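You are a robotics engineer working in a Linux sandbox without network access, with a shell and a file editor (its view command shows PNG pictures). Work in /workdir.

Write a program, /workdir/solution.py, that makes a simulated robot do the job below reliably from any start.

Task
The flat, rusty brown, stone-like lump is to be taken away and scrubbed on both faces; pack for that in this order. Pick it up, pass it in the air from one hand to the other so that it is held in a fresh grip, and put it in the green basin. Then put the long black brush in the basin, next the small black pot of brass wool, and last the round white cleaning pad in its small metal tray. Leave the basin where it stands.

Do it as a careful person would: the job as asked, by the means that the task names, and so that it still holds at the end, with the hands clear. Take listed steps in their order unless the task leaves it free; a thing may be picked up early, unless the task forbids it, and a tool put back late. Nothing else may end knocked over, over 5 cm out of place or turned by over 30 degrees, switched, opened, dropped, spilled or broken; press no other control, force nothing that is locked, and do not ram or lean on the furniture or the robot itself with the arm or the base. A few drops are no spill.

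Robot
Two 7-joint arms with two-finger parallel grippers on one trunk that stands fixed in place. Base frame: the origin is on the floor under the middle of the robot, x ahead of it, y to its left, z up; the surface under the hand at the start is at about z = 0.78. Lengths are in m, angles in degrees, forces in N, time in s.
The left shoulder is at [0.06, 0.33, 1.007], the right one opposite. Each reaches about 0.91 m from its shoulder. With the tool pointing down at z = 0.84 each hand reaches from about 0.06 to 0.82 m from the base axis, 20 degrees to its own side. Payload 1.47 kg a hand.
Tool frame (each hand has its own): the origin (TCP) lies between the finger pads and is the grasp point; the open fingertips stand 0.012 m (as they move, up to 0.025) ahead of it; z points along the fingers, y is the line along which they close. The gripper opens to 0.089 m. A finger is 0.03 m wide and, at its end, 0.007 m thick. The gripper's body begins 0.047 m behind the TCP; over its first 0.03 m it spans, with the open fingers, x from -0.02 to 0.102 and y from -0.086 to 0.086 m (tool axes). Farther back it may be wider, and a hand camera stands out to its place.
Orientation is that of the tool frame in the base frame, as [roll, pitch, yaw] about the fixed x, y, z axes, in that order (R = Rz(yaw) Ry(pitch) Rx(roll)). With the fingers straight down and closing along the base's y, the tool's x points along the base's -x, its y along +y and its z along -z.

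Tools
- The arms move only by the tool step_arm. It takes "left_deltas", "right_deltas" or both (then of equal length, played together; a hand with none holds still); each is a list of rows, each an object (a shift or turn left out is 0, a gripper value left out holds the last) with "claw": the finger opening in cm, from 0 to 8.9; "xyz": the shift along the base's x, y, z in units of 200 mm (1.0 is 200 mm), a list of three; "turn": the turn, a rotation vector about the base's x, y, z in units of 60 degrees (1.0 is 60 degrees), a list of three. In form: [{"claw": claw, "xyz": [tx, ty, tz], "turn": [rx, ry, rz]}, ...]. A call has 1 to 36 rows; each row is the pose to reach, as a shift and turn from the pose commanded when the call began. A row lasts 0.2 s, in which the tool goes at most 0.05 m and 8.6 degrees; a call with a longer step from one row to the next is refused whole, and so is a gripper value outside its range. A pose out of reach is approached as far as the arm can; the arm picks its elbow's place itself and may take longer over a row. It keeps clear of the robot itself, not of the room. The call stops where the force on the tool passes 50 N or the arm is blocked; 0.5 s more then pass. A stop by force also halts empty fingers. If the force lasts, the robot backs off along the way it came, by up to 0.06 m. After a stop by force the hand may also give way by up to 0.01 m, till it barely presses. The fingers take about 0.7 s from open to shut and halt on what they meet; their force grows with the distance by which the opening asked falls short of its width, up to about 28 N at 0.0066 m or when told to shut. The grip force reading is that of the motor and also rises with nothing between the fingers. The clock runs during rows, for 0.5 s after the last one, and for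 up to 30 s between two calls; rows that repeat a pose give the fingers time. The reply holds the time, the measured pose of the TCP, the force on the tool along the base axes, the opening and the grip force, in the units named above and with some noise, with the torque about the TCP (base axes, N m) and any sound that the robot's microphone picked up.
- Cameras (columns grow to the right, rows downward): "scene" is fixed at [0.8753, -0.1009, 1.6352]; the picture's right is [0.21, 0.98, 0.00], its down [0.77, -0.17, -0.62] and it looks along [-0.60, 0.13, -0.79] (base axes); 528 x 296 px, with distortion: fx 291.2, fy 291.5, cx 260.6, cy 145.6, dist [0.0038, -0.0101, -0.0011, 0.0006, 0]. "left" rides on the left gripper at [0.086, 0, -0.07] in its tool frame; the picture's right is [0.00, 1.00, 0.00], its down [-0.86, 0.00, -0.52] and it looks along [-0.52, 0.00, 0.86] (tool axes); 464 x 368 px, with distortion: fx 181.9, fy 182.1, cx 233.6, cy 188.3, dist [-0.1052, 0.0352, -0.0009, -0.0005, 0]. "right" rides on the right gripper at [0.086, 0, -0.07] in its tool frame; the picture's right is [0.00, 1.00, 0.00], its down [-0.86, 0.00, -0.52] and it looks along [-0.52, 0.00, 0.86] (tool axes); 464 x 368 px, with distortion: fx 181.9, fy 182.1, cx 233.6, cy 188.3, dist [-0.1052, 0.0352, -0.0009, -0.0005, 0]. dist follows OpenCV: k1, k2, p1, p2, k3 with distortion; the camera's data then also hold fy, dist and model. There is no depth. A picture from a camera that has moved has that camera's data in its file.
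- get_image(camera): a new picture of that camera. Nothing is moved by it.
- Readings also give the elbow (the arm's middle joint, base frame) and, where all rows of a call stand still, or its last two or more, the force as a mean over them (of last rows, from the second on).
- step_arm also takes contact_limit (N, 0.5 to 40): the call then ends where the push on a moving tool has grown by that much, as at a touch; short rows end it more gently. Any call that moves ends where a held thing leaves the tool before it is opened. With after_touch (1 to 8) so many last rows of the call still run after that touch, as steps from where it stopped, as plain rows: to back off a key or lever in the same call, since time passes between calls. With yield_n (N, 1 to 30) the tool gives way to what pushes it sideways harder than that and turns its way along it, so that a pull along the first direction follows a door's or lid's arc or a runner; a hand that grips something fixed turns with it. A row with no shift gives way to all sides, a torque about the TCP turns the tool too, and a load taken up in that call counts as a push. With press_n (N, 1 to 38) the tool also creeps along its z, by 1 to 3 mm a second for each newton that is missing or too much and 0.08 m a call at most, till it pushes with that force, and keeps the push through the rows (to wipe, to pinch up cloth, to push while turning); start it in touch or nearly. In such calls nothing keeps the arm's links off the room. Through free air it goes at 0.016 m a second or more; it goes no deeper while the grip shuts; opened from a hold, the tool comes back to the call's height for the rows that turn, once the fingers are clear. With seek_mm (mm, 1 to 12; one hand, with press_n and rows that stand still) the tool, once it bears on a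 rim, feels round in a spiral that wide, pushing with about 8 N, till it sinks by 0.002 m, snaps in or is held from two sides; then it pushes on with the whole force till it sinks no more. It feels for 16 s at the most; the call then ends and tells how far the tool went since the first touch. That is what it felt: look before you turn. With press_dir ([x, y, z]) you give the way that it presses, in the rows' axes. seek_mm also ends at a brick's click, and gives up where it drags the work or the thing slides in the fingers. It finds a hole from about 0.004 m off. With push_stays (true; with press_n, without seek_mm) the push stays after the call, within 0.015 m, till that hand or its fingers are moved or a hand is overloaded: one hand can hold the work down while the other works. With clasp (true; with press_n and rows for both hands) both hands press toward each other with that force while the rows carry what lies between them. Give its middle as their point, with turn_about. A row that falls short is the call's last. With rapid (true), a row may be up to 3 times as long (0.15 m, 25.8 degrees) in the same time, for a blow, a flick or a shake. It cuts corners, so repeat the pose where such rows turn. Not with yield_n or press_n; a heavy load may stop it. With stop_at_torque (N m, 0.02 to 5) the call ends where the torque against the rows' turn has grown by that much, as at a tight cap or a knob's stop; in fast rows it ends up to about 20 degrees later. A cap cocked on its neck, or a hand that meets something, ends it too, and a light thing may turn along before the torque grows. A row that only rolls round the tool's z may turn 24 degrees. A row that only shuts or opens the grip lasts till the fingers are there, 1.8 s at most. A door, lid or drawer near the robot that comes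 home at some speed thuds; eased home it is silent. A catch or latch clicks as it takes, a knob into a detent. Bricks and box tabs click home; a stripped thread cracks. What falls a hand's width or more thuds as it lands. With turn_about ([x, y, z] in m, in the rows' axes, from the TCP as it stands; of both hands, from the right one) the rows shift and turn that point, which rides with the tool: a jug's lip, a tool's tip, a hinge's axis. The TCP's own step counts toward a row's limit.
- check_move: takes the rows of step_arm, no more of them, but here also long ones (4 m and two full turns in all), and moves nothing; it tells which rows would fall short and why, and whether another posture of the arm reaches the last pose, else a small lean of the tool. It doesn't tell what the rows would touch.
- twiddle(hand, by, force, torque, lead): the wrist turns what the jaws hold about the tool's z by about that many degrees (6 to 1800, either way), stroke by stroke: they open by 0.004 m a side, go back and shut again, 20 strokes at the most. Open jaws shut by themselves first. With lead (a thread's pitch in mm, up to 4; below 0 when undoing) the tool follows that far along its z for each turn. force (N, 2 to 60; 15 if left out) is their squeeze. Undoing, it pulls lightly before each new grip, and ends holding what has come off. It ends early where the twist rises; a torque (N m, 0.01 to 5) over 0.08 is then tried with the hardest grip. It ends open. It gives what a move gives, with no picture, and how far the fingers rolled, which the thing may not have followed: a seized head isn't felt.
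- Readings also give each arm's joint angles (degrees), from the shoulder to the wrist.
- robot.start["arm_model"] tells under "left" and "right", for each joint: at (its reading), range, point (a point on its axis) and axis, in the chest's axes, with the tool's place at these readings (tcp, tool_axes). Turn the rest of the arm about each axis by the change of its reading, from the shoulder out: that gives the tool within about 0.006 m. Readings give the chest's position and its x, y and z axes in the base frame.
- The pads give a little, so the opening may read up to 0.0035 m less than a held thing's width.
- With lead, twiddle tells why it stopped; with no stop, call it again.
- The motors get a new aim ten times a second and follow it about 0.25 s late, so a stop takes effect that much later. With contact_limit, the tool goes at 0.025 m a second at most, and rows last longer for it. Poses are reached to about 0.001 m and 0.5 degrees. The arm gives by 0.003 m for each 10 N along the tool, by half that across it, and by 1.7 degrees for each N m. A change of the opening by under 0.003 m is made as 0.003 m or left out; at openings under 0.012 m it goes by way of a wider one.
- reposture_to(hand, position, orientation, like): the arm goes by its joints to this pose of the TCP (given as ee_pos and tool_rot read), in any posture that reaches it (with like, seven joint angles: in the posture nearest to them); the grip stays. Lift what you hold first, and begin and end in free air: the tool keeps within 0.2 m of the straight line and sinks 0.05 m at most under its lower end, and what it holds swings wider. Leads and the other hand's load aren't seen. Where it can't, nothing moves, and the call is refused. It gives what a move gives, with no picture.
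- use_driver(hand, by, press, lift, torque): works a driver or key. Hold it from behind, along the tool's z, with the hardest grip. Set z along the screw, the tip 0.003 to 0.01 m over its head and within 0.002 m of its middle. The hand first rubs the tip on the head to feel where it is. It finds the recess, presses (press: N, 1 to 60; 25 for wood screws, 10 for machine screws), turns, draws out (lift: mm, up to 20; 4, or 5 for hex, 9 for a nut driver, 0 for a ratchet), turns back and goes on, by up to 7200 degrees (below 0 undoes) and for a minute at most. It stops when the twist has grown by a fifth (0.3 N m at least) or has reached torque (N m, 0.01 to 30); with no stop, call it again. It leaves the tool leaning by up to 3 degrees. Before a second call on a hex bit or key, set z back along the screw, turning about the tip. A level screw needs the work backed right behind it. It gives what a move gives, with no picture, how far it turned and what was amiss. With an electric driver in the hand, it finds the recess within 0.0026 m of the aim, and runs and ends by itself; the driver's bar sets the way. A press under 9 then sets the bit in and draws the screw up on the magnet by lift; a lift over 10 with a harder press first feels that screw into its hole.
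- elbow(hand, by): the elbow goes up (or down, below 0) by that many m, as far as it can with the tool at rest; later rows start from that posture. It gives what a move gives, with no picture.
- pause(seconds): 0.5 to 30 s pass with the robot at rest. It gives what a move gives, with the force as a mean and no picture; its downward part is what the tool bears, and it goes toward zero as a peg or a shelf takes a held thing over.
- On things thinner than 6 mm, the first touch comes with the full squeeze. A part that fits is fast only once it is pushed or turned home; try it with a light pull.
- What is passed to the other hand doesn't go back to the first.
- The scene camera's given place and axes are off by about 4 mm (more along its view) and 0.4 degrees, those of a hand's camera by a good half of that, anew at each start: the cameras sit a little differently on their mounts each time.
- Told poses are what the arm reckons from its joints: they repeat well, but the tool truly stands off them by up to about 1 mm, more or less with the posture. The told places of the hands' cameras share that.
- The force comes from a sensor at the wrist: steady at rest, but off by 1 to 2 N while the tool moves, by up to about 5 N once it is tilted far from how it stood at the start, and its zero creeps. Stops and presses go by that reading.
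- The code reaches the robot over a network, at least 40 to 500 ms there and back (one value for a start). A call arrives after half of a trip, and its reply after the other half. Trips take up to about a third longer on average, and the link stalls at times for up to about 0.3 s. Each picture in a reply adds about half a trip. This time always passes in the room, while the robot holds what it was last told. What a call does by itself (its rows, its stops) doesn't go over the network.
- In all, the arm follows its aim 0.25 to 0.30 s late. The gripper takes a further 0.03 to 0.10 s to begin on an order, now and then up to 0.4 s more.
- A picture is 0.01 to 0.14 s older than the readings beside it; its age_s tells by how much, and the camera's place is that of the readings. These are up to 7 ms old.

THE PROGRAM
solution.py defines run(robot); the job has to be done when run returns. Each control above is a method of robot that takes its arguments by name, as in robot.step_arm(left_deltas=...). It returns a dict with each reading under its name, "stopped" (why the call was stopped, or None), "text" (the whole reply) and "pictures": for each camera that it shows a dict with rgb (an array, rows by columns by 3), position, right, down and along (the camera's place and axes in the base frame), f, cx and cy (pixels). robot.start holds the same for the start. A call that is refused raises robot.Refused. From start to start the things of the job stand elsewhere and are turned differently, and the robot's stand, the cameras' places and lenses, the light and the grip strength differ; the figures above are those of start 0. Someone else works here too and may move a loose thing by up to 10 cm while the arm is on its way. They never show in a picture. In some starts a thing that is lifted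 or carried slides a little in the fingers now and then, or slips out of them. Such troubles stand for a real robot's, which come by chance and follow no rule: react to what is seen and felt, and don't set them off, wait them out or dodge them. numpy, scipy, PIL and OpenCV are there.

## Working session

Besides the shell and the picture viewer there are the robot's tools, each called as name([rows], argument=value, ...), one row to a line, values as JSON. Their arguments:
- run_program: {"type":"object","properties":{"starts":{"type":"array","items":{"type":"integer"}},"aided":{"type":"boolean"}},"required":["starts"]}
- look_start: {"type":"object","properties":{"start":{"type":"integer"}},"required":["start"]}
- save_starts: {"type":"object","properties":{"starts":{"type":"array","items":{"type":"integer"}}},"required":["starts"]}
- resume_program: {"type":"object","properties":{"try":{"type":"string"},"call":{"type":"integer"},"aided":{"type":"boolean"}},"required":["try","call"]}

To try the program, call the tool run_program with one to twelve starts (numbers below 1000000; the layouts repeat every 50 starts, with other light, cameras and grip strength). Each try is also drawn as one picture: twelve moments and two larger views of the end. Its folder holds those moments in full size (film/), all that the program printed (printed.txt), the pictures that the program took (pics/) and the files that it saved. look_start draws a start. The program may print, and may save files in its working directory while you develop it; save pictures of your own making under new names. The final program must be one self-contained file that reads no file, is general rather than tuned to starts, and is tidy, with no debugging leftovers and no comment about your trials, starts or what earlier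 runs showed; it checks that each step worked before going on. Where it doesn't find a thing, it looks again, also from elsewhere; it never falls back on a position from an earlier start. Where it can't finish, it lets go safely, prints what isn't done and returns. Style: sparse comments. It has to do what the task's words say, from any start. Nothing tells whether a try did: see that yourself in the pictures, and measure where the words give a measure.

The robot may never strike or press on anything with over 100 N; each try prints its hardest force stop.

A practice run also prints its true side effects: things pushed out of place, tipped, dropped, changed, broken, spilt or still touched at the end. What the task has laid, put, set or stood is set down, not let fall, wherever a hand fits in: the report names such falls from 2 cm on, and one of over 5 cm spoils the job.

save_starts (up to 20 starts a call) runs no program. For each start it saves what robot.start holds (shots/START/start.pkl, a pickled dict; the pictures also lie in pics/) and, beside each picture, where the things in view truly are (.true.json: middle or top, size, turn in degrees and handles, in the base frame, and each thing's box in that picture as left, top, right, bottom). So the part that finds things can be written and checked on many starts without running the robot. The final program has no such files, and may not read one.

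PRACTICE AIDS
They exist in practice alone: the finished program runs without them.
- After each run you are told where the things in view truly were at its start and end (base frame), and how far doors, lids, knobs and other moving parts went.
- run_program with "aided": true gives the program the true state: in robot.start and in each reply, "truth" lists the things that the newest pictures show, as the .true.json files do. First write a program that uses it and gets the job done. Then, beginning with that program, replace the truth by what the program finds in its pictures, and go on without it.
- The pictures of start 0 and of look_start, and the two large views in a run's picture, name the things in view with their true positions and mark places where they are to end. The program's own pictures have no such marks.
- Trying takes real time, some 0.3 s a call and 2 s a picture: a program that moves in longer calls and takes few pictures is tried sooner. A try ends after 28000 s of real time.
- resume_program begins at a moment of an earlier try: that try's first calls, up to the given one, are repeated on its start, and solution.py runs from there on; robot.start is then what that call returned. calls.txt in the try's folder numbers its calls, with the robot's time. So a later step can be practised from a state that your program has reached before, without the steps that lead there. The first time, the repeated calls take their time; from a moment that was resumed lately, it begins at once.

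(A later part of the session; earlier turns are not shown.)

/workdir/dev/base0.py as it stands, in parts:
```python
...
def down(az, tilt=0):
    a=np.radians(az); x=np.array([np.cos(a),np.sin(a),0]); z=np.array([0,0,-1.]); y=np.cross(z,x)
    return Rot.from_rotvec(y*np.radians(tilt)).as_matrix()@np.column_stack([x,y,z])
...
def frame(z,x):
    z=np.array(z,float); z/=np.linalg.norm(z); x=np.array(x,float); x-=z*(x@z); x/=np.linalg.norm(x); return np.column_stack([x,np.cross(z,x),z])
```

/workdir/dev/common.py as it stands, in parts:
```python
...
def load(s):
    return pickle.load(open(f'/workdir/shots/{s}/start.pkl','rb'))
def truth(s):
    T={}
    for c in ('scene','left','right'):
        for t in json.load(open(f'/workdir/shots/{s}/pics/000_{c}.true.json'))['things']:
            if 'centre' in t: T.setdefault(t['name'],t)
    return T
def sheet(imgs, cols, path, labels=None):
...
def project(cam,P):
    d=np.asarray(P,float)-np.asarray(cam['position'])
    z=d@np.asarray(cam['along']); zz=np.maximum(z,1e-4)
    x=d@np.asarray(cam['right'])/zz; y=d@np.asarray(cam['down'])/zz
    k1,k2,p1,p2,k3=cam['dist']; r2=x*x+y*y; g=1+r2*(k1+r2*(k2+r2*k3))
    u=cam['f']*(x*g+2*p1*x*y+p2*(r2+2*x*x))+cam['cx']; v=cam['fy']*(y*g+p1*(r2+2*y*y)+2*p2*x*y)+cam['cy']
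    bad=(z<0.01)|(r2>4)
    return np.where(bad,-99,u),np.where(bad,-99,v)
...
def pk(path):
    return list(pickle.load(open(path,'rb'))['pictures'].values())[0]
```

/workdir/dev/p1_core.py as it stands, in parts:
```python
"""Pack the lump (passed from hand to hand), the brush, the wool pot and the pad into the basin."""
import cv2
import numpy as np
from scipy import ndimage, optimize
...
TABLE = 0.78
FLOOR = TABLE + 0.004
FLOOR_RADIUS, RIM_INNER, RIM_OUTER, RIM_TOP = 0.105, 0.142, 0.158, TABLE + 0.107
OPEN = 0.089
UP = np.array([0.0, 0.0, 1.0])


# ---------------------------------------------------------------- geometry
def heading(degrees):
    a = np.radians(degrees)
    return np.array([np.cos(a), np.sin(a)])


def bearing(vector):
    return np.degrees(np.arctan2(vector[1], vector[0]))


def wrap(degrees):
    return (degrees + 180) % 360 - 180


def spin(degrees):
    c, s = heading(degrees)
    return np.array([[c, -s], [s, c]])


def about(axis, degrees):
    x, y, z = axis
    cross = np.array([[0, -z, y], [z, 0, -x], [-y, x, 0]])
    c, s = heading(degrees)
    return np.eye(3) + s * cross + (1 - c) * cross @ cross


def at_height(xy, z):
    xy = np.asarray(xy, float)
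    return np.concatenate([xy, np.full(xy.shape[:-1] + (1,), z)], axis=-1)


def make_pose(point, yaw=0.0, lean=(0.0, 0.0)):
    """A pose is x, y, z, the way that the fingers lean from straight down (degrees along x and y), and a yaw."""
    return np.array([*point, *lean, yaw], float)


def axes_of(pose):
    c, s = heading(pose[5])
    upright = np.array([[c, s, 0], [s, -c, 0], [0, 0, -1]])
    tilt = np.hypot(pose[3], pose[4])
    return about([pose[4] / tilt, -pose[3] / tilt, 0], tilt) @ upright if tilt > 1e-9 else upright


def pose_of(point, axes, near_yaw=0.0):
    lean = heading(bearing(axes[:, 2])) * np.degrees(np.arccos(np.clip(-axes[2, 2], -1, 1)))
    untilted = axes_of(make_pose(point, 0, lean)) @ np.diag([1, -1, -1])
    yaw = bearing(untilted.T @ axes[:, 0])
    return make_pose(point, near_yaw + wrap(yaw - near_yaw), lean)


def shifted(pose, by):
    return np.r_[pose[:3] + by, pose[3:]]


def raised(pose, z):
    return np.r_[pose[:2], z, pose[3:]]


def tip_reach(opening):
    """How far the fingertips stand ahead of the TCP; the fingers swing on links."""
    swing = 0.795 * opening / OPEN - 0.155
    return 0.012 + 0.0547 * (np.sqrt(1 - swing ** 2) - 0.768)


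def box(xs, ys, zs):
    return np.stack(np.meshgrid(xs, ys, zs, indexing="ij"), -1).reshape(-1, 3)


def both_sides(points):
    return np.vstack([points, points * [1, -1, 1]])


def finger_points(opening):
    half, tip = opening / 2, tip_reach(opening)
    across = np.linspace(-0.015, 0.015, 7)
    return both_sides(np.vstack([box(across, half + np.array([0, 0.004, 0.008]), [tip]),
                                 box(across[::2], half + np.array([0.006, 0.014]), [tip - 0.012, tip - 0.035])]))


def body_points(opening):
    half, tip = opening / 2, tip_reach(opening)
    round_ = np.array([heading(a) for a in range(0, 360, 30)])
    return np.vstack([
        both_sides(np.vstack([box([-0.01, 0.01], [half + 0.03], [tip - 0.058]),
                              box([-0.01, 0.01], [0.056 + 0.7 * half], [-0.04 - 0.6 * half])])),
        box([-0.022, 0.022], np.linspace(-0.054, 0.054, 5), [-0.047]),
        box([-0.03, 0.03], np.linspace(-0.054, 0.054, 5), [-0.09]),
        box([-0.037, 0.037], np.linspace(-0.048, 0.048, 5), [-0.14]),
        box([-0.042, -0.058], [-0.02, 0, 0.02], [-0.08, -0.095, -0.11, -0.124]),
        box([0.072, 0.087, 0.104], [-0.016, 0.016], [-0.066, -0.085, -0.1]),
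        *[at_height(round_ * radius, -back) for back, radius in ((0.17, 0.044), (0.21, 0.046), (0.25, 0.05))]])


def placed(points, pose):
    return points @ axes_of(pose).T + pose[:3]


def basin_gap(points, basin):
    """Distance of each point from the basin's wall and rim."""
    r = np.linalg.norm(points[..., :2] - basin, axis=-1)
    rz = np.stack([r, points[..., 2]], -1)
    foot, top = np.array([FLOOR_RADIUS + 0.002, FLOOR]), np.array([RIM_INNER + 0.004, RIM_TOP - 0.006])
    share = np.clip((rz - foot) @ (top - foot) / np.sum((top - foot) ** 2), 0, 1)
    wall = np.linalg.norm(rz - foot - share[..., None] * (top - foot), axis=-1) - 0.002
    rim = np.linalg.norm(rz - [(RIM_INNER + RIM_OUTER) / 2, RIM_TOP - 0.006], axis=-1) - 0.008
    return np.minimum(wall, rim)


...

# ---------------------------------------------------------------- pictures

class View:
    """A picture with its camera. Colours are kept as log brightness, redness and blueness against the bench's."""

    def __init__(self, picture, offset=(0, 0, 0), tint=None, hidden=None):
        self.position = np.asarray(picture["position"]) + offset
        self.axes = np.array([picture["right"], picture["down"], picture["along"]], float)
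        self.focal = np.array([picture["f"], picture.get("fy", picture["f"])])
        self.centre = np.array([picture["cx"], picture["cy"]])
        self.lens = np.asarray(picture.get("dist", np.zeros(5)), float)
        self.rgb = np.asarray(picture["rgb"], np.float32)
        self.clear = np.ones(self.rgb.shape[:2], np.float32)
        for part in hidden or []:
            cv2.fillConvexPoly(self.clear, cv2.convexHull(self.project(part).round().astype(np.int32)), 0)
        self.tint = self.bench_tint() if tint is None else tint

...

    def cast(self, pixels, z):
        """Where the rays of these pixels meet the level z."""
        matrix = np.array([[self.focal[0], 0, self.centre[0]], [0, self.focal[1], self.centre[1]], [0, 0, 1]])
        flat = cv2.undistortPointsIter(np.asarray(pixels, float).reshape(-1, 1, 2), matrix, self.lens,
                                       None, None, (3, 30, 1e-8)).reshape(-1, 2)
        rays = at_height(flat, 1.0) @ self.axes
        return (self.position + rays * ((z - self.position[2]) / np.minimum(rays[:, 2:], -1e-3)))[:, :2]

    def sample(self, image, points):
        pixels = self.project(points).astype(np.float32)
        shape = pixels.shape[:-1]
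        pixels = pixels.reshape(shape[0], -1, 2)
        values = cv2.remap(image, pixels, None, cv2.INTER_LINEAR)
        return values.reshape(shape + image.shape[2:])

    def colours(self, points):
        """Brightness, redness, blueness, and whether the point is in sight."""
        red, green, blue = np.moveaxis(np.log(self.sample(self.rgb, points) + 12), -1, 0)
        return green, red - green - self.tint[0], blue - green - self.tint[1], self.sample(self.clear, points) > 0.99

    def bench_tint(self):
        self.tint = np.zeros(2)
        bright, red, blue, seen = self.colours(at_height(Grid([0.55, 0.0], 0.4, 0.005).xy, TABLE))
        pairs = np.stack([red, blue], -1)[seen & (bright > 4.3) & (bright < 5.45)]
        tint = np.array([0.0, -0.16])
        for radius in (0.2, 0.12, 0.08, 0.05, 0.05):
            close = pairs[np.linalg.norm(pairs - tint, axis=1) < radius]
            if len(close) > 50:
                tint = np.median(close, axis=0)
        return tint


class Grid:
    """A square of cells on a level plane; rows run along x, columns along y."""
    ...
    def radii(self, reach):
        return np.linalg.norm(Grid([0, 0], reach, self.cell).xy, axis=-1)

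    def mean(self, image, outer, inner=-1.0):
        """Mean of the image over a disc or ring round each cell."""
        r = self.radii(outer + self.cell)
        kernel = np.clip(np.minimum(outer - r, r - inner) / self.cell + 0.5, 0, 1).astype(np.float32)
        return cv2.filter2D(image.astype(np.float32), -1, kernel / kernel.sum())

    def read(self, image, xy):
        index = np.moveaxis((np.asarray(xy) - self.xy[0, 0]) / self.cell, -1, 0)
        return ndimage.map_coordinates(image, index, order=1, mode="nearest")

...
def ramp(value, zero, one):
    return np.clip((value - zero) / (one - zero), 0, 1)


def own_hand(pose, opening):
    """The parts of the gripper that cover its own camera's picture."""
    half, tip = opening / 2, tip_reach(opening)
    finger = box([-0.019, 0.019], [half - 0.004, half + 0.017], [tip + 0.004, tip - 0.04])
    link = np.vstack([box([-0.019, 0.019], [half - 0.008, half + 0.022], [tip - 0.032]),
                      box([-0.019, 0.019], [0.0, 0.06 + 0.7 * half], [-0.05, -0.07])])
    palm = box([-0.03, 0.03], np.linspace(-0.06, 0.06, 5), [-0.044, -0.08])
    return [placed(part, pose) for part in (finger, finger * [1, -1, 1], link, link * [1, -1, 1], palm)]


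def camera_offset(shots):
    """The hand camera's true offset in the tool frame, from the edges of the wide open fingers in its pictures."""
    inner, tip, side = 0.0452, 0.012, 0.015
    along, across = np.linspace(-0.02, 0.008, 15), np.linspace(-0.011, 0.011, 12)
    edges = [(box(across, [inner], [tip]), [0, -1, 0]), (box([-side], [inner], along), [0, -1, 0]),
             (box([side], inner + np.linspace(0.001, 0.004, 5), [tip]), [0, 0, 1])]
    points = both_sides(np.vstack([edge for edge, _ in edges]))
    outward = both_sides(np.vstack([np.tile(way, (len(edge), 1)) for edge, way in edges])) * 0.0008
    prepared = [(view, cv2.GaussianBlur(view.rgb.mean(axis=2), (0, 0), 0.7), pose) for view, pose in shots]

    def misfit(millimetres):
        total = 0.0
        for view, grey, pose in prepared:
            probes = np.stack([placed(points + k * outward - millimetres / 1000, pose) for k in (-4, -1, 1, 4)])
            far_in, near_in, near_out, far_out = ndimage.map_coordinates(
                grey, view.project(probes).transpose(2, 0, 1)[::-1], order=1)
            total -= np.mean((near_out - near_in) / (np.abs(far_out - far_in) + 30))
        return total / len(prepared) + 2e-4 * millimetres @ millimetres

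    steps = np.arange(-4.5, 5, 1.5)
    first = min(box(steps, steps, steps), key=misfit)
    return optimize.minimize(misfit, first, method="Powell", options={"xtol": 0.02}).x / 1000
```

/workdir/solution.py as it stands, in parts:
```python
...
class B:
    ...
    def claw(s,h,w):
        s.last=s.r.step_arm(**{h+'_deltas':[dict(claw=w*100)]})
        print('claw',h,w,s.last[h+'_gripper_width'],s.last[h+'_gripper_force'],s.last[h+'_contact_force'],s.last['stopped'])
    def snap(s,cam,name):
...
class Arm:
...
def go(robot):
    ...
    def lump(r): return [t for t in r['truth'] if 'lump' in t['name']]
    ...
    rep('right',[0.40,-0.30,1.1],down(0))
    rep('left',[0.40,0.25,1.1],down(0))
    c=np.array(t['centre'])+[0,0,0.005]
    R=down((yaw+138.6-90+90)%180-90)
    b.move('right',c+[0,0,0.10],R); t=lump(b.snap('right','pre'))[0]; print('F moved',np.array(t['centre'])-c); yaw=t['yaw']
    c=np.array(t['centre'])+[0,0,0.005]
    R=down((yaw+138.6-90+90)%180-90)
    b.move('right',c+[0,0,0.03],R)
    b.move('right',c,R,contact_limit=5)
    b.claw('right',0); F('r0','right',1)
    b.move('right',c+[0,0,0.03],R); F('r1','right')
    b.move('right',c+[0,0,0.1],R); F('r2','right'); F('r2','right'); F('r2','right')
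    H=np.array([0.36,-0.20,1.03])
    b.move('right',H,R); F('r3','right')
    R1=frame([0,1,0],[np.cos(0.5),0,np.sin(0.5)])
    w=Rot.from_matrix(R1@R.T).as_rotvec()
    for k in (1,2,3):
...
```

View /workdir/view/a.png

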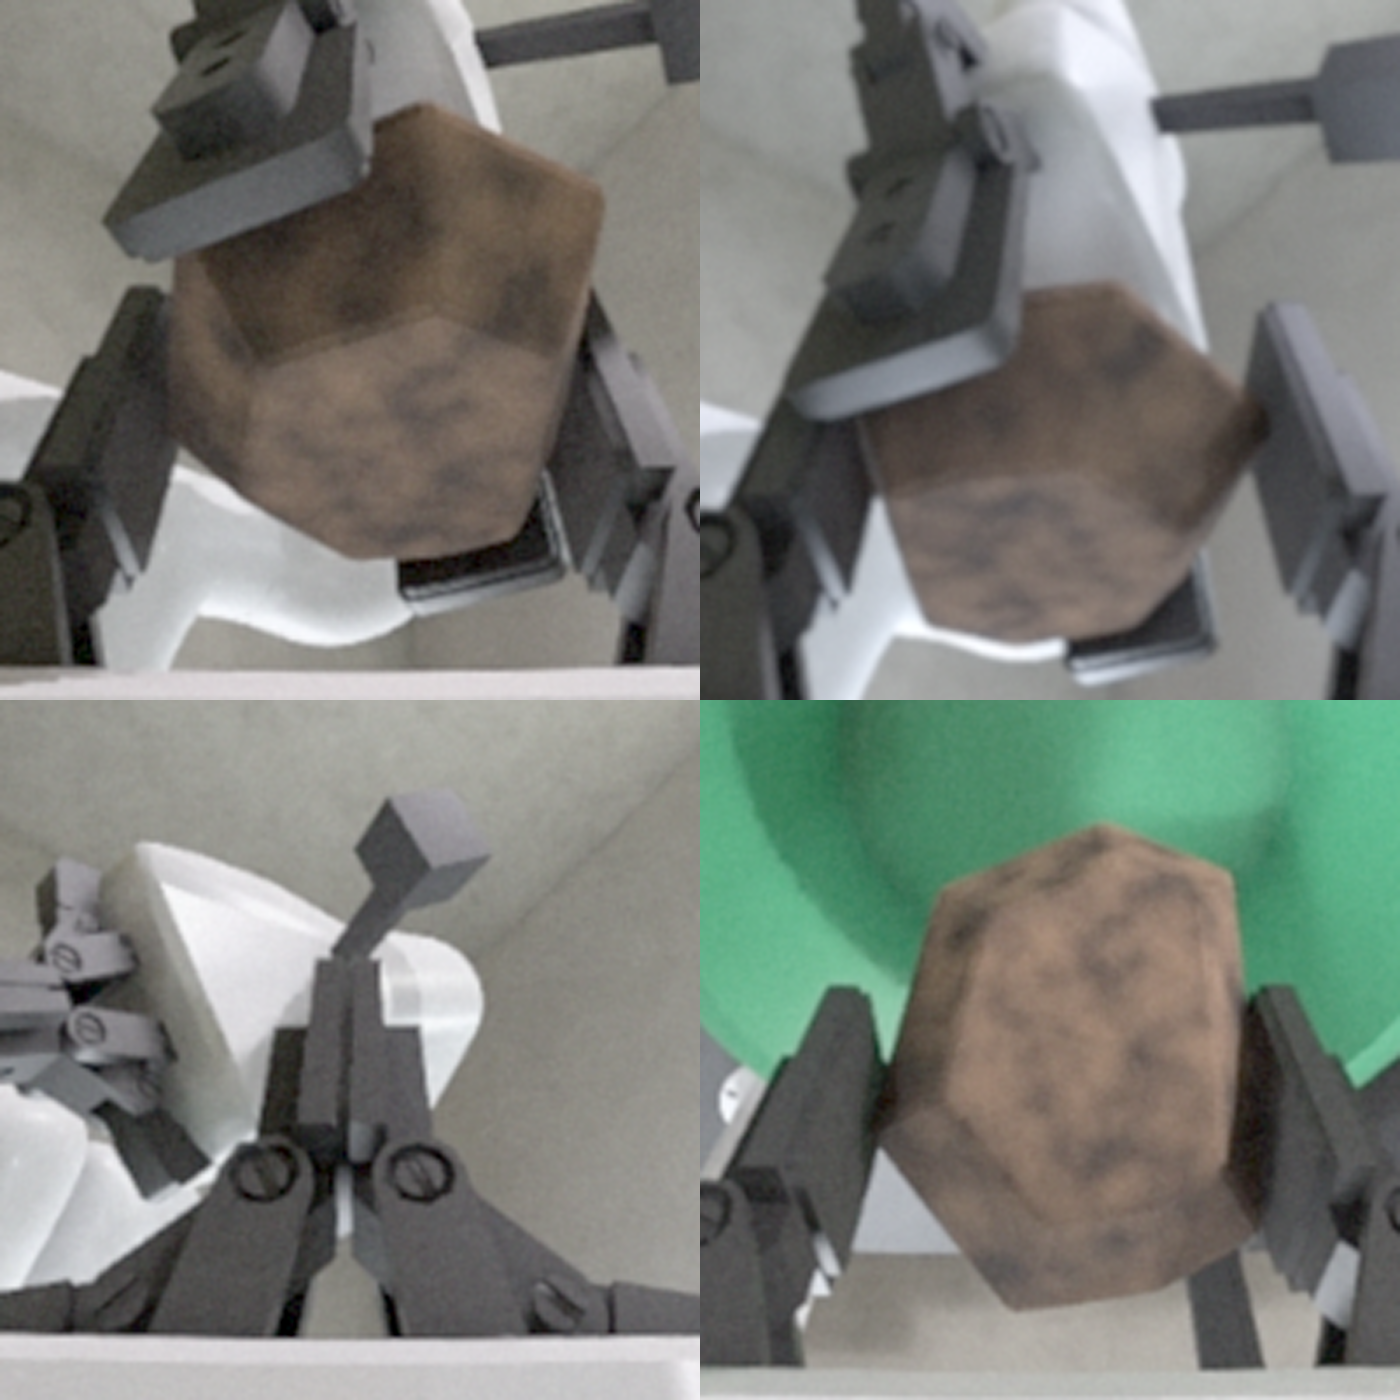

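```bash
cd /workdir/dev; cat > t_shape.py <<'E'
from common import *; from p1_core import *
from base0 import frame,down
import pickle
def hp(d,h): return pose_of(np.array(d[h+'_ee_pos']),Rotation.from_euler('xyz',d[h+'_tool_rot'],degrees=True).as_matrix())
OUT=np.array([(-40.4,-19.4),(-44.5,7),(-20.2,34.6),(25.1,29.7),(44.5,-3.7),(33,-25.5),(20.6,-38.7)])/1000
def model(top,bot,eq): return np.vstack([at_height(OUT*top,0.012),at_height(OUT,eq),at_height(OUT*bot,-0.012)])
def mkview(pic,s,h):
    d=load(s); v0=View(d['pictures'][h]); off=camera_offset([(v0,hp(d,h))])-np.array([.00086,0,-.0006])
    A=np.array([pic['right'],pic['down'],pic['along']]); loc=np.array([[0,1,0],[-.857,0,-.515],[-.515,0,.857]])
    R=A.T@loc; R=Rotation.from_matrix(R).as_matrix(); tcp=np.array(pic['position'])-R@[0.086,0,-0.07]
    pose=pose_of(tcp,R)
    return View(pic,R@off,tint=v0.tint,hidden=own_hand(pose,0.089)),pose
ims=[]
def draw(v,c,R,M):
    uv=v.project(M@R.T+c); m=uv.mean(0).astype(int); h=int(max(np.ptp(uv,axis=0))*0.62); k=460/(2*h)
    im=cv2.warpAffine((255*(v.rgb/255)**0.6).astype('u1'),np.array([[k,0,-(m[0]-h)*k],[0,k,-(m[1]-h)*k]]),(460,460),flags=cv2.INTER_CUBIC)
    for i,p in enumerate((uv-(m-h))*k): cv2.circle(im,tuple(p.round().astype(int)),2,[(255,0,0),(255,255,0),(0,255,255)][i//7],-1)
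    ims.append(im)
M=model(.9,.68,.007)
for p,s in [('004_start0/lump0',0),('004_start0/lump1',0),('004_start0/lump2',0),('004_start0/lump3',0),('010_start1/pre',1),('010_start1/r0',1),('010_start3/r0',3),('010_start0/r0',0)]:
    v,pose=mkview(pk('../runs/'+p+'.pkl'),s,'right'); t=truth(s)['rusty scrap iron lump']; yaw=t['yaw']
    draw(v,np.array(t['centre']),about(UP,yaw),M)
for p,s in [('010_start1/h0',1),('010_start1/h2',1),('010_start3/h0',3),('010_start3/h2',3)]:
    r=pickle.load(open('../runs/'+p+'.pkl','rb')); v,pose=mkview(r['pictures']['left'],s,'left'); yaw=truth(s)['rusty scrap iron lump']['yaw']
    t=[t for t in r['truth'] if 'lump' in t['name']][0]
    R=down((yaw+138.6-90+90)%180-90); R1=frame([0,1,0],[np.cos(0.5),0,np.sin(0.5)])
    draw(v,np.array(t['centre']),R1@R.T@about(UP,yaw),M)
sheet(ims,4,'../view/a.png')
E
python t_shape.py
```

```text
(no output)
```

View /workdir/view/a.png

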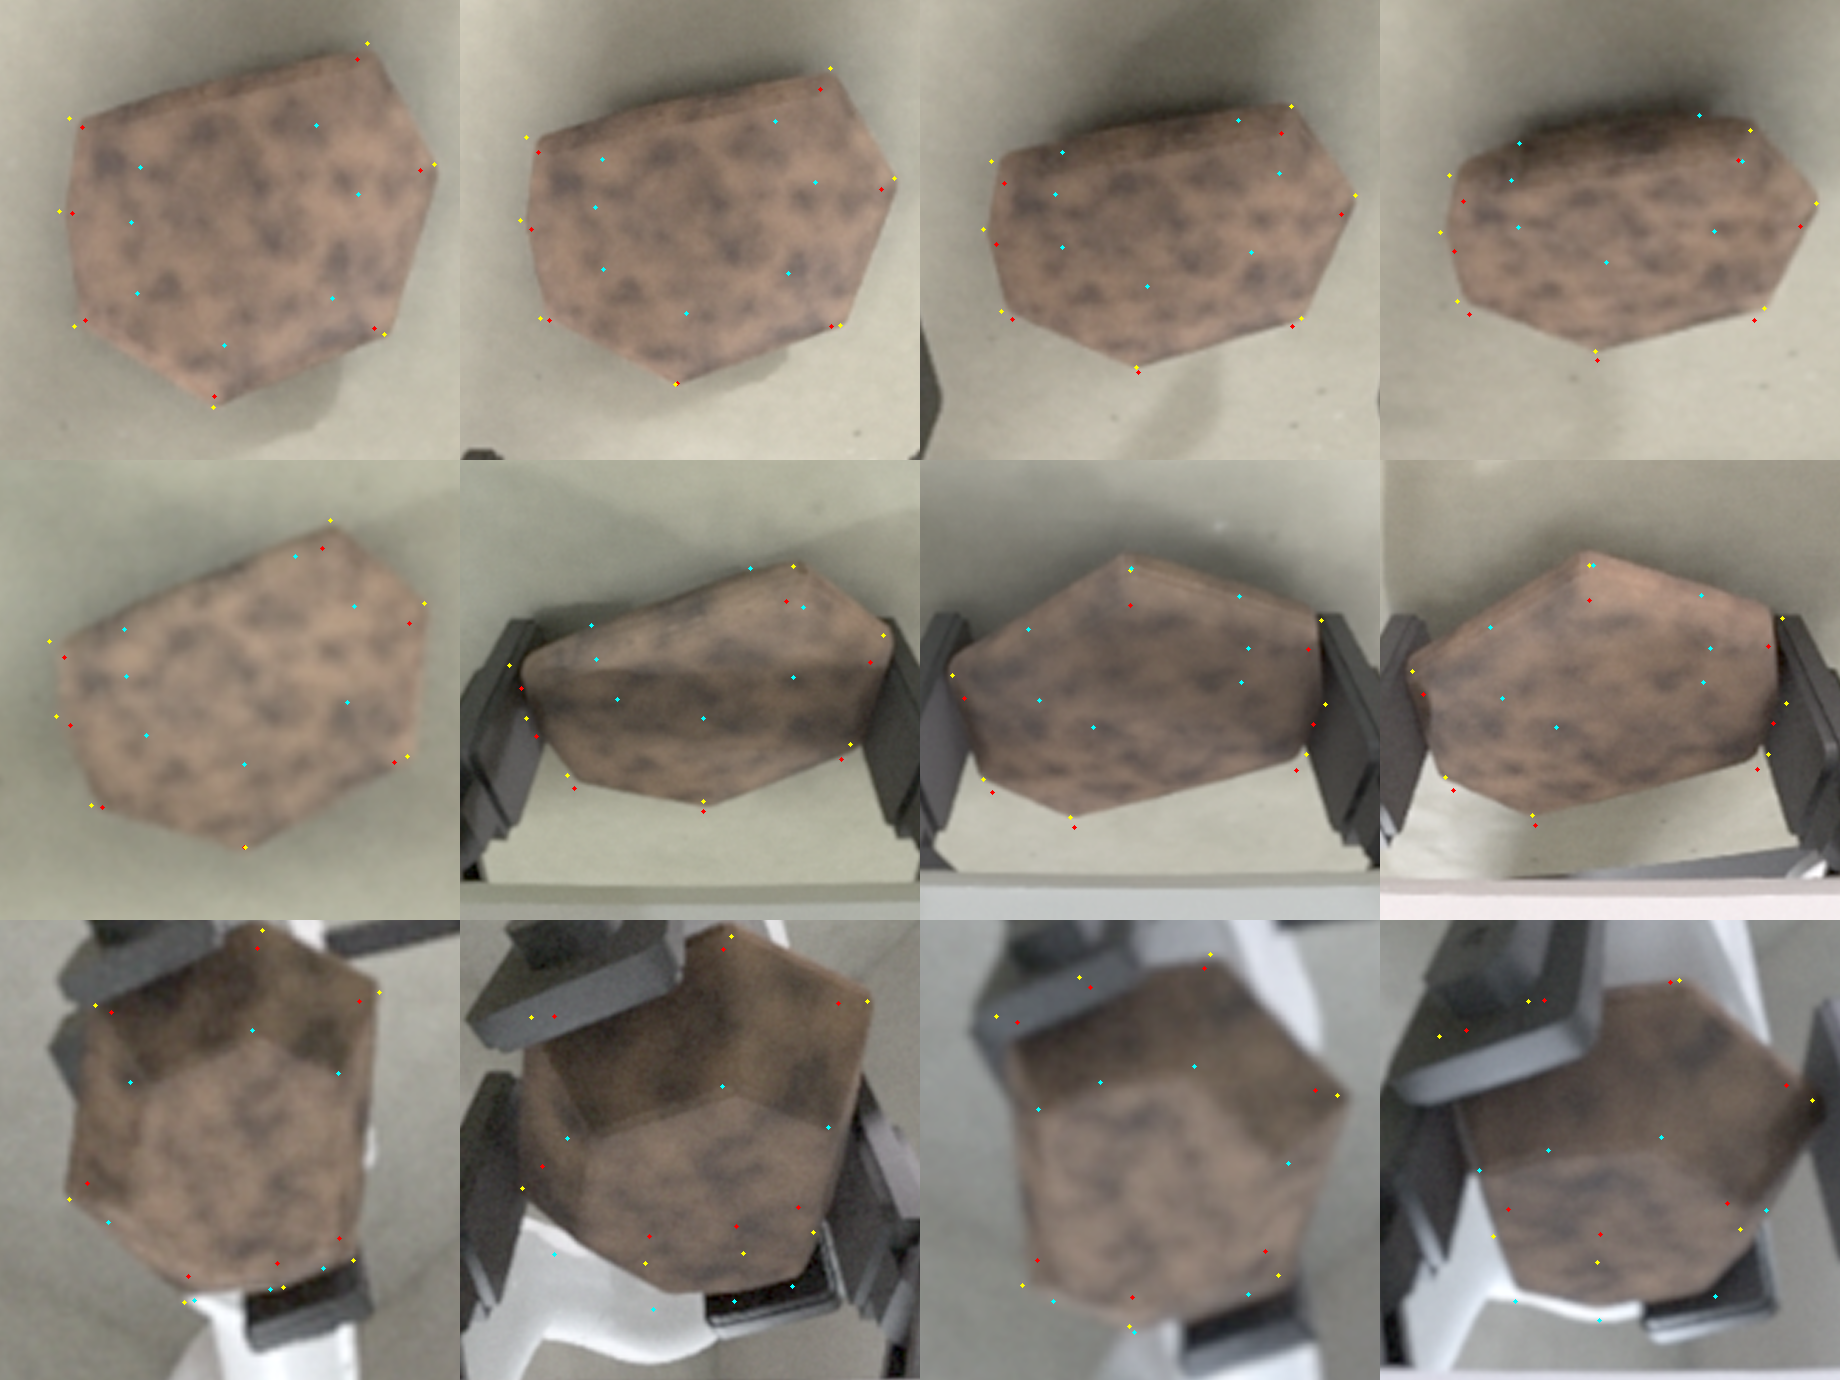

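```bash
cd /workdir/dev; cat >> t_shape.py <<'E'

D=[]
for p,s in [('004_start0/lump%d'%k,0) for k in range(4)]+[('010_start%d/%s'%(s,n),s) for s in (0,1,3) for n in('pre','r0')]+[('010_start2/pre',2)]:
    v,pose=mkview(pk('../runs/'+p+'.pkl'),s,'right'); t=truth(s)['rusty scrap iron lump']
    if 'r0' in p: continue
    D.append((p,v,axes_of(pose),np.array(t['centre']),about(UP,t['yaw'])))
for p,s in [('010_start1/h0',1),('010_start3/h0',3)]:
    r=pickle.load(open('../runs/'+p+'.pkl','rb')); v,pose=mkview(r['pictures']['left'],s,'left'); yaw=truth(s)['rusty scrap iron lump']['yaw']
    t=[t for t in r['truth'] if 'lump' in t['name']][0]
    R=down((yaw+138.6-90+90)%180-90); R1=frame([0,1,0],[np.cos(0.5),0,np.sin(0.5)])
    D.append((p,v,axes_of(pose),np.array(t['centre']),R1@R.T@about(UP,yaw)))
def rust(v,k=12,lo=0.05,hi=0.13):
    r,g,b=np.moveaxis(np.log(cv2.GaussianBlur(v.rgb,(0,0),0.8)+k),-1,0)
    red=r-g-v.tint[0]
    return (2*ramp(red,lo,hi)*ramp(red,0.6,0.45)-1)*v.clear
def inside(v,S,P):
    h=cv2.convexHull(v.project(P).astype(np.float32))[:,0].astype(float); n=np.roll(h,-1,0)
    t=(np.arange(24)+.5)/24; q=h[:,None]+(n-h)[:,None]*t[:,None]
    F=ndimage.map_coordinates(S,[q[...,1],q[...,0]-0.5],order=1,mode='nearest').mean(1)
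    return F@(n-h)[:,1]
S=[np.cumsum(rust(d[1]),1) for d in D]
A=[abs(inside(d[1],np.cumsum(np.ones_like(s),1),M@d[4].T+d[3])) for d,s in zip(D,S)]
def one(i,M,off):
    p,v,T,c,R=D[i]; return inside(v,S[i],M@R.T+c-T@off)/A[i]
def mdl(x): return model(x[1],x[2],x[3]/100)*[x[0],x[0],1]
r=optimize.minimize(lambda x:-sum(one(i,mdl(x),np.array([x[4],0,x[5]])/100) for i in range(len(D))),[1,.88,.62,.7,0,0],method='Powell'); print(r.x,r.fun/len(D))
M=mdl(r.x)
for i in range(len(D)):
    q=optimize.minimize(lambda x:-one(i,M,x/1000),[0,0,0],method='Powell'); print(D[i][0],q.x.round(1),round(q.fun,3))
sheet([((rust(d[1])+1)*127).astype('u1') for d in D],4,'../view/b.png')
E
python t_shape.py
```

```text
[ 1.01030848 -0.75636854  0.69879583  0.6274883   0.00774435 -0.10323272] -0.9364578235307013
004_start0/lump0 [-0.  -1.  -1.6] -0.968
004_start0/lump1 [ 0.2 -0.9 -1. ] -0.97
004_start0/lump2 [-0.5 -0.5 -0.7] -0.967
004_start0/lump3 [ 0.4 -0.9 -1.9] -0.945
010_start0/pre [-1.8  0.6  0. ] -0.988
010_start1/pre [ 0.9 -1.5 -0. ] -0.978
010_start3/pre [-1.1  0.5 -0.1] -0.984
010_start2/pre [ 1.1 -1.3 -1.4] -0.967
010_start1/h0 [-0.4  0.1 -1.7] -0.935
010_start3/h0 [ 3.3 -2.4 -3. ] -0.875
```

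View /workdir/view/b.png

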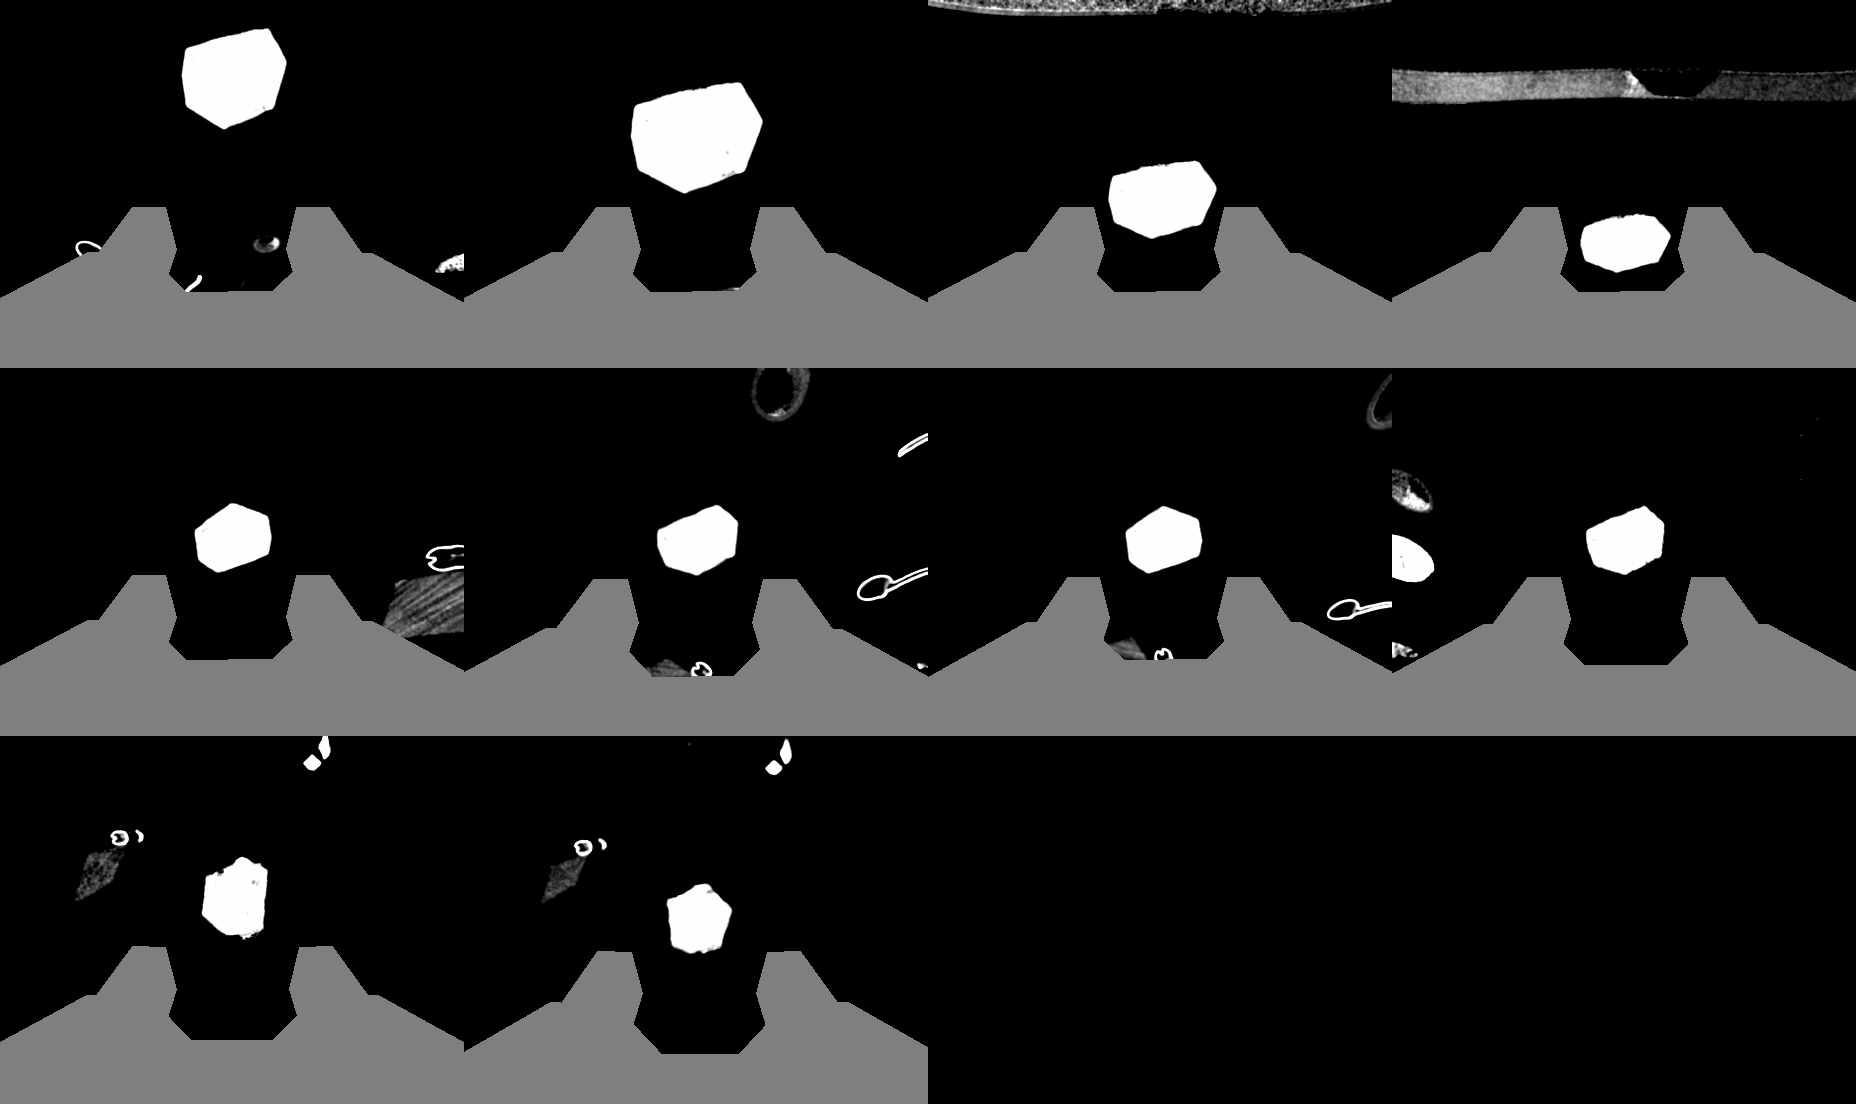

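```bash
cd /workdir/dev; cp p1_core.py old_core.py; python - <<'E'
s=open('p1_core.py').read()
a=s.index('def basin_gap'); b=s.index('# ---------------------------------------------------------------- pictures')
s=s[:a]+'''def basin_gap(points, basin, inside):
    """How far each point keeps from the basin, for a hand that comes down inside or outside of it."""
    r = np.linalg.norm(points[..., :2] - basin, axis=-1)
    sideways = 0.9 * (np.interp(points[..., 2], *WALL) - r) if inside else r - RIM_RADIUS
    return np.maximum(sideways, points[..., 2] - RIM_TOP)


'''+s[b:]
s=s.replace('''FLOOR_RADIUS, RIM_INNER, RIM_OUTER, RIM_TOP = 0.105, 0.142, 0.158, TABLE + 0.107
''','''WALL = FLOOR + np.array([0, 0.012, 0.026, 0.097]), np.array([0.107, 0.115, 0.123, 0.143])
RIM_RADIUS, RIM_TOP = 0.158, TABLE + 0.107
''')
s=s.replace('''def tip_reach''','''def backed(pose, distance):
    return shifted(pose, -distance * axes_of(pose)[:, 2])


def turned(pose, degrees, centre):
    return make_pose([*(centre + spin(degrees) @ (pose[:2] - centre)), pose[2]], pose[5] + degrees,
                     spin(degrees) @ pose[3:5])


def tip_reach''')
s=s.replace('''def basin_gap''','''def in_tool(points, pose):
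    return (points - pose[:3]) @ axes_of(pose)


def basin_gap''')
s=s.replace('''import cv2
''','''from dataclasses import dataclass

import cv2
''',1)
s=s.replace('''    return optimize.minimize(misfit, first, method="Powell", options={"xtol": 0.02}).x / 1000''','''    best = optimize.minimize(misfit, first, method="Powell", options={"xtol": 0.02}).x
    return (best - EDGE_BIAS) / 1000''')
s=s.replace('''UP = np.array([0.0, 0.0, 1.0])
''','''UP = np.array([0.0, 0.0, 1.0])
EDGE_BIAS = np.array([0.85, 0.0, -0.6])
''')
open('p1_core.py','w').write(s)
E
python -c "
from common import *
D=[]
for s in range(50):
    T=truth(s); l=T['rusty scrap iron lump']; b=T['basin']['centre']
    D.append((s,round(np.hypot(l['centre'][0]-.06,l['centre'][1]+.33),3),round(np.hypot(l['centre'][0]-b[0],l['centre'][1]-b[1]),3)))
print(sorted(D,key=lambda d:d[1])[:6]); print(sorted(D,key=lambda d:d[2])[:8])
"; cat ../runs/010_start1/calls.txt | head -8; ls ../runs/010_start1/pics | head
```

```text
[(21, np.float64(0.19), np.float64(0.429)), (15, np.float64(0.205), np.float64(0.367)), (38, np.float64(0.216), np.float64(0.351)), (48, np.float64(0.228), np.float64(0.374)), (34, np.float64(0.232), np.float64(0.389)), (37, np.float64(0.236), np.float64(0.386))]
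[(44, np.float64(0.436), np.float64(0.224)), (22, np.float64(0.38), np.float64(0.237)), (25, np.float64(0.304), np.float64(0.246)), (10, np.float64(0.411), np.float64(0.247)), (49, np.float64(0.382), np.float64(0.253)), (4, np.float64(0.37), np.float64(0.254)), (17, np.float64(0.3), np.float64(0.262)), (42, np.float64(0.289), np.float64(0.265))]
1 3.8 s reposture_to
2 7.8 s reposture_to
3 10.0 s step_arm
4 10.2 s get_image
5 11.6 s step_arm
6 13.6 s step_arm
7 15.3 s step_arm
8 15.6 s get_image
000_left.json
000_left.png
000_right.json
000_right.png
000_scene.json
000_scene.png
005_right.json
005_right.png
010_right.json
010_right.png
```

```bash
cd /workdir/dev; python - <<'E'
s=open('p1_core.py').read()
old=s[s.index('    def colours(self, points):'):s.index('    def bench_tint')]
new='''    def tones(self, rgb):
        red, green, blue = np.moveaxis(np.log(rgb + 12), -1, 0)
        return green, red - green - self.tint[0], blue - green - self.tint[1]

    def colours(self, points):
        """Brightness, redness, blueness, and whether the point is in sight."""
        return *self.tones(self.sample(self.rgb, points)), self.sample(self.clear, points) > 0.99

    def cover(self, points):
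        """The pixels that a convex body covers."""
        hull = cv2.convexHull(self.project(points).round().astype(np.int32))
        return cv2.fillConvexPoly(np.zeros(self.rgb.shape[:2], np.uint8), hull, 1) > 0

'''
s=s.replace(old,new)
s=s.replace('''        for part in hidden or []:
            cv2.fillConvexPoly(self.clear, cv2.convexHull(self.project(part).round().astype(np.int32)), 0)
''','''        for part in hidden:
            self.clear[self.cover(part)] = 0
''').replace('tint=None, hidden=None','tint=None, hidden=()')
old=s[s.index('    def cast('):s.index('    def sample(')]
s=s.replace(old,'')
s=s.replace('''def both_sides''','''def circle(radius, count=24):
    return radius * heading(np.arange(count) * 360 / count).T


def prism(outline, bottom, top):
    return np.vstack([at_height(outline, bottom), at_height(outline, top)])


def both_sides''')
s=s.replace('''    round_ = np.array([heading(a) for a in range(0, 360, 30)])
''','').replace('at_height(round_ * radius, -back)','at_height(circle(radius, 12), -back)')
old=s[s.index('def own_hand'):s.index('def camera_offset')]
new='''def finger_hulls(pose, opening, margin):
    half, tip, side = opening / 2, tip_reach(opening), 0.015 + margin
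    finger = box([-side, side], [half - margin, half + 0.008 + margin], [tip + margin])
    finger = np.vstack([finger, box([-side, side], [half - margin, half + 0.014 + margin], [tip - 0.04])])
    return [placed(part, pose) for part in (finger, finger * [1, -1, 1])]


def own_hand(pose, opening):
    """The parts of the gripper that cover its own camera's picture."""
    half, tip = opening / 2, tip_reach(opening)
    link = np.vstack([box([-0.019, 0.019], [half + 0.002, half + 0.022], [tip - 0.032]),
                      box([-0.019, 0.019], [0.0, 0.06 + 0.7 * half], [-0.05, -0.07])])
    palm = box([-0.03, 0.03], np.linspace(-0.06, 0.06, 5), [-0.044, -0.08])
    return finger_hulls(pose, opening, 0.002) + [placed(part, pose) for part in (link, link * [1, -1, 1], palm)]


'''
s=s.replace(old,new)
open('p1_core.py','w').write(s)
E
cat > p2_vision.py <<'E'


# ---------------------------------------------------------------- the things

@dataclass
class Find:
    score: float
    xy: np.ndarray
    angle: float = 0.0
    flipped: bool = False


def greenness(red):
    return ramp(red, -0.2, -0.5)


def rustiness(red, blue):
    return ramp(red, 0.05, 0.13) * ramp(red, 0.6, 0.45) * ramp(blue, -0.3, -0.2)


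def find_basin(view, near, half):
    """The middle of the green rim; the score is the share of the rim that is seen."""
    radius, band = 0.153, 0.012
    grid = Grid(near, half + radius + band, 0.002)
    _, red, _, seen = view.colours(at_height(grid.xy, RIM_TOP - 0.004))
    green = (greenness(red) - 0.5) * seen
    score = grid.mean(green, radius, radius - band) - grid.mean(green, radius + band, radius)
    score[np.abs(grid.xy - near).max(axis=-1) > half] = 0
    index = np.unravel_index(score.argmax(), score.shape)
    return Find(float(score[index]), grid.xy[index])


def clutter(view, grid, basin, ignored=()):
    """The cells where something other than bare bench or basin shows, and the cells that are in sight."""
    bright, red, blue = view.tones(cv2.GaussianBlur(view.rgb, (0, 0), 1.0))
    off_colour = np.hypot(red, 0.7 * blue)
    in_basin = view.cover(np.vstack([at_height(basin + circle(RIM_RADIUS), RIM_TOP),
                                     at_height(basin + circle(WALL[1][0]), TABLE)]))
    plain = (off_colour < 0.04) & (view.clear > 0) & ~in_basin
    level = np.median(bright[plain]) if plain.any() else np.median(bright)
    bare = (off_colour < 0.07) & (bright > level - 0.6) | in_basin & (greenness(red) > 0.5)
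    clear = view.clear.copy()
    for part in ignored:
        clear[view.cover(part)] = 0
    points = at_height(grid.xy, TABLE + 0.01)
    taken = view.sample(1 - bare.astype(np.float32), points) > 0.5
    return ndimage.binary_opening(taken, np.ones((2, 2))), view.sample(clear, points) > 0.99


class Ground:
    """The room that is left between the things on the bench or in the basin."""

    def __init__(self, grid, taken):
        self.grid = grid
        self.room = np.ones(taken.shape)
        if taken.any():
            self.room = (ndimage.distance_transform_edt(~taken) - ndimage.distance_transform_edt(taken)) * grid.cell

    def clearance(self, points):
        low = points[..., 2] < TABLE + 0.036
        return np.where(low, self.grid.read(self.room, points[..., :2]), 1).min(axis=-1)


class Thing:
    """Sizes are in m; spot is the place meant for it in the basin, tips the height of the fingertips in a grip."""

    touch = 4.0
    spot_angle = None

    def footprint(self, find, grown=0.0):
        return find.xy + circle(self.radius + grown)

    def body(self, find, level, grown=0.0):
        return prism(self.footprint(find, grown), level, level + self.height)

    def grips(self, find):
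        """Each as the point between the fingers, the tool's yaw and a cost."""
        return [(find.xy, yaw, 0.0) for yaw in range(-180, 180, 10)]

    def tip_height(self, find):
        return self.tips


class Lump(Thing):
    name = "rusty lump"
    height, width, opening, touch = 0.024, 0.081, OPEN, 12.0
    widths = 0.076, 0.0865
    spot = np.array([-0.009, -0.051])
    OUTLINE = np.array([(-40.4, -19.4), (-44.5, 7), (-20.2, 34.6), (25.1, 29.7),
                        (44.5, -3.7), (33, -25.5), (20.6, -38.7)]) / 1000
    WIDEST = 0.0065
    CORNERS = np.vstack([at_height(OUTLINE * 0.87, 0.012), at_height(OUTLINE, WIDEST),
                         at_height(OUTLINE * 0.65, -0.012)])
    # The two lines through its middle along which jaws hold it in balance, the firmer one first.
    SQUEEZES = 138.6, 30.0

    def frame(self, find, level):
        flip = np.diag([1, -1, -1] if find.flipped else [1, 1, 1])
        return at_height(find.xy, level + self.height / 2), about(UP, find.angle) @ flip

    def corners(self, centre, axes):
        return self.CORNERS @ axes.T + centre

    def jaw_line(self, squeeze):
        way = heading(squeeze)
        span = self.OUTLINE @ way
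        return np.r_[way * (span.max() + span.min()) / 2, 0], np.r_[way, 0]

    def footprint(self, find, grown=0.0):
        outline = self.OUTLINE * (1 + grown / 0.037) * [1, -1 if find.flipped else 1]
        edges = np.linspace(outline, np.roll(outline, -1, axis=0), 4, endpoint=False).reshape(-1, 2)
        return find.xy + edges @ spin(find.angle).T

    def grips(self, find):
        centre, axes = self.frame(find, TABLE)
        options = []
        for squeeze, cost in zip(self.SQUEEZES, (0.0, 0.9)):
            middle, way = self.jaw_line(squeeze)
            options += [((centre + axes @ middle)[:2], bearing(axes @ way) + side, cost) for side in (-90, 90)]
        return options

    def tip_height(self, find):
        return 0.0005 if find.flipped else 0.004

    def find(self, view, near, half):
        grid = Grid(near, half + 0.06, 0.003)
        _, red, blue, seen = view.colours(at_height(grid.xy, TABLE + 0.018))
        rust = rustiness(red, blue) * seen
        score = grid.mean(rust, 0.036) - grid.mean(rust, 0.065, 0.052)
        peaks = grid.peaks(score, 0.06, 0.4, most=2)
        match = Silhouettes([view]) if peaks else None
        return [self.fit_lying(match, grid.xy[index]) for _, index in peaks]

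    def fit_lying(self, match, xy):
        def corners(x, flipped):
            return self.corners(*self.frame(Find(0, xy + x[:2] / 1000, x[2], flipped), TABLE))

        def refine(x, flipped):
            fit = optimize.minimize(lambda y: -match.rust_within(corners(y, flipped)), x, method="Nelder-Mead",
                                    options={"initial_simplex": x + np.vstack([np.zeros(3), np.diag([2, 2, 5])]),
                                             "xatol": 0.1, "fatol": 1})
            return fit.fun, fit.x, flipped

        trials = [(np.array([0.0, 0.0, angle]), flipped) for angle in range(0, 360, 30) for flipped in (False, True)]
        _, x, flipped = min((refine(*trial) for trial in trials), key=lambda fit: fit[0])
        return Find(match.agreement(corners(x, flipped)), xy + x[:2] / 1000, x[2], flipped)

    def fit_held(self, views, centre, axes, tool):
        """Corrects its place in a hand with these axes, where it can slide and swing between the pads."""
        match = Silhouettes(views)
        spread = np.array([10, 1.5, 6, 2, 25, 2.0])
        area = match.area_of(self.corners(centre, axes))

        def frame(x):
            return centre + tool @ x[:3] / 1000, Rotation.from_rotvec(tool @ x[3:], degrees=True).as_matrix() @ axes

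        def misfit(x):
            return 0.002 * np.sum((x / spread) ** 2) - match.rust_within(self.corners(*frame(x))) / area

        fits = [optimize.minimize(misfit, [0, 0, 0, 0, swing, 0], method="Powell", options={"xtol": 0.01})
                for swing in (0, -30, 30)]
        best = frame(min(fits, key=lambda fit: fit.fun).x)
        return *best, match.agreement(self.corners(*best))


class Silhouettes:
    """Compares the outline of a convex body with the rust-coloured pixels of some views."""

    def __init__(self, views):
        self.views = views
        self.rust = [rustiness(*view.tones(cv2.GaussianBlur(view.rgb, (0, 0), 0.8))[1:]) for view in views]
        self.sums = [np.cumsum((2 * rust - 1) * view.clear, axis=1) for rust, view in zip(self.rust, views)]

    def rust_within(self, points):
        """Rusty pixels less other ones inside the outline, summed along its edge by Green's theorem."""
        total = 0.0
        for view, sums in zip(self.views, self.sums):
            hull = cv2.convexHull(view.project(points).astype(np.float32))[:, 0]
            sides = np.roll(hull, -1, axis=0) - hull
            edge = hull[:, None] + sides[:, None] * np.linspace(0.025, 0.975, 20, dtype=np.float32)[:, None]
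            values = cv2.remap(sums, edge[..., 0] - 0.5, edge[..., 1], cv2.INTER_LINEAR, None, cv2.BORDER_REPLICATE)
            total += float(values.mean(axis=1) @ sides[:, 1])
        return total

    def area_of(self, points):
        return max(1.0, sum(float(view.clear[view.cover(points)].sum()) for view in self.views))

    def agreement(self, points):
        around = points + 0.3 * (points - points.mean(axis=0))
        shared = union = 0.0
        for view, rust in zip(self.views, self.rust):
            inside, near = view.cover(points), view.cover(around)
            shared += (rust * view.clear)[inside].sum()
            union += view.clear[inside].sum() + (rust * view.clear)[near & ~inside].sum()
        return float(shared / max(union, 1.0))


class Brush(Thing):
    name = "black brush"
    height, width, opening, tips = 0.018, 0.012, 0.028, 0.0012
    widths = 0.004, 0.02
    spot, spot_angle = np.array([0.055, 0.0]), 91.0

    def footprint(self, find, grown=0.0):
        along = np.linspace(-0.075 - grown, 0.075 + grown, 16)
        return find.xy + box(along, [-0.006 - grown, 0.006 + grown], [0])[:, :2] @ spin(find.angle).T

    def grips(self, find):
        return [(find.xy + offset * heading(find.angle), find.angle + side, 14 * abs(offset))
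                for offset in (0.012, 0.0, -0.012, -0.024, -0.036) for side in (0, 180)]

    def find(self, view, near, half):
        return []


class Pot(Thing):
    name = "pot of brass wool"
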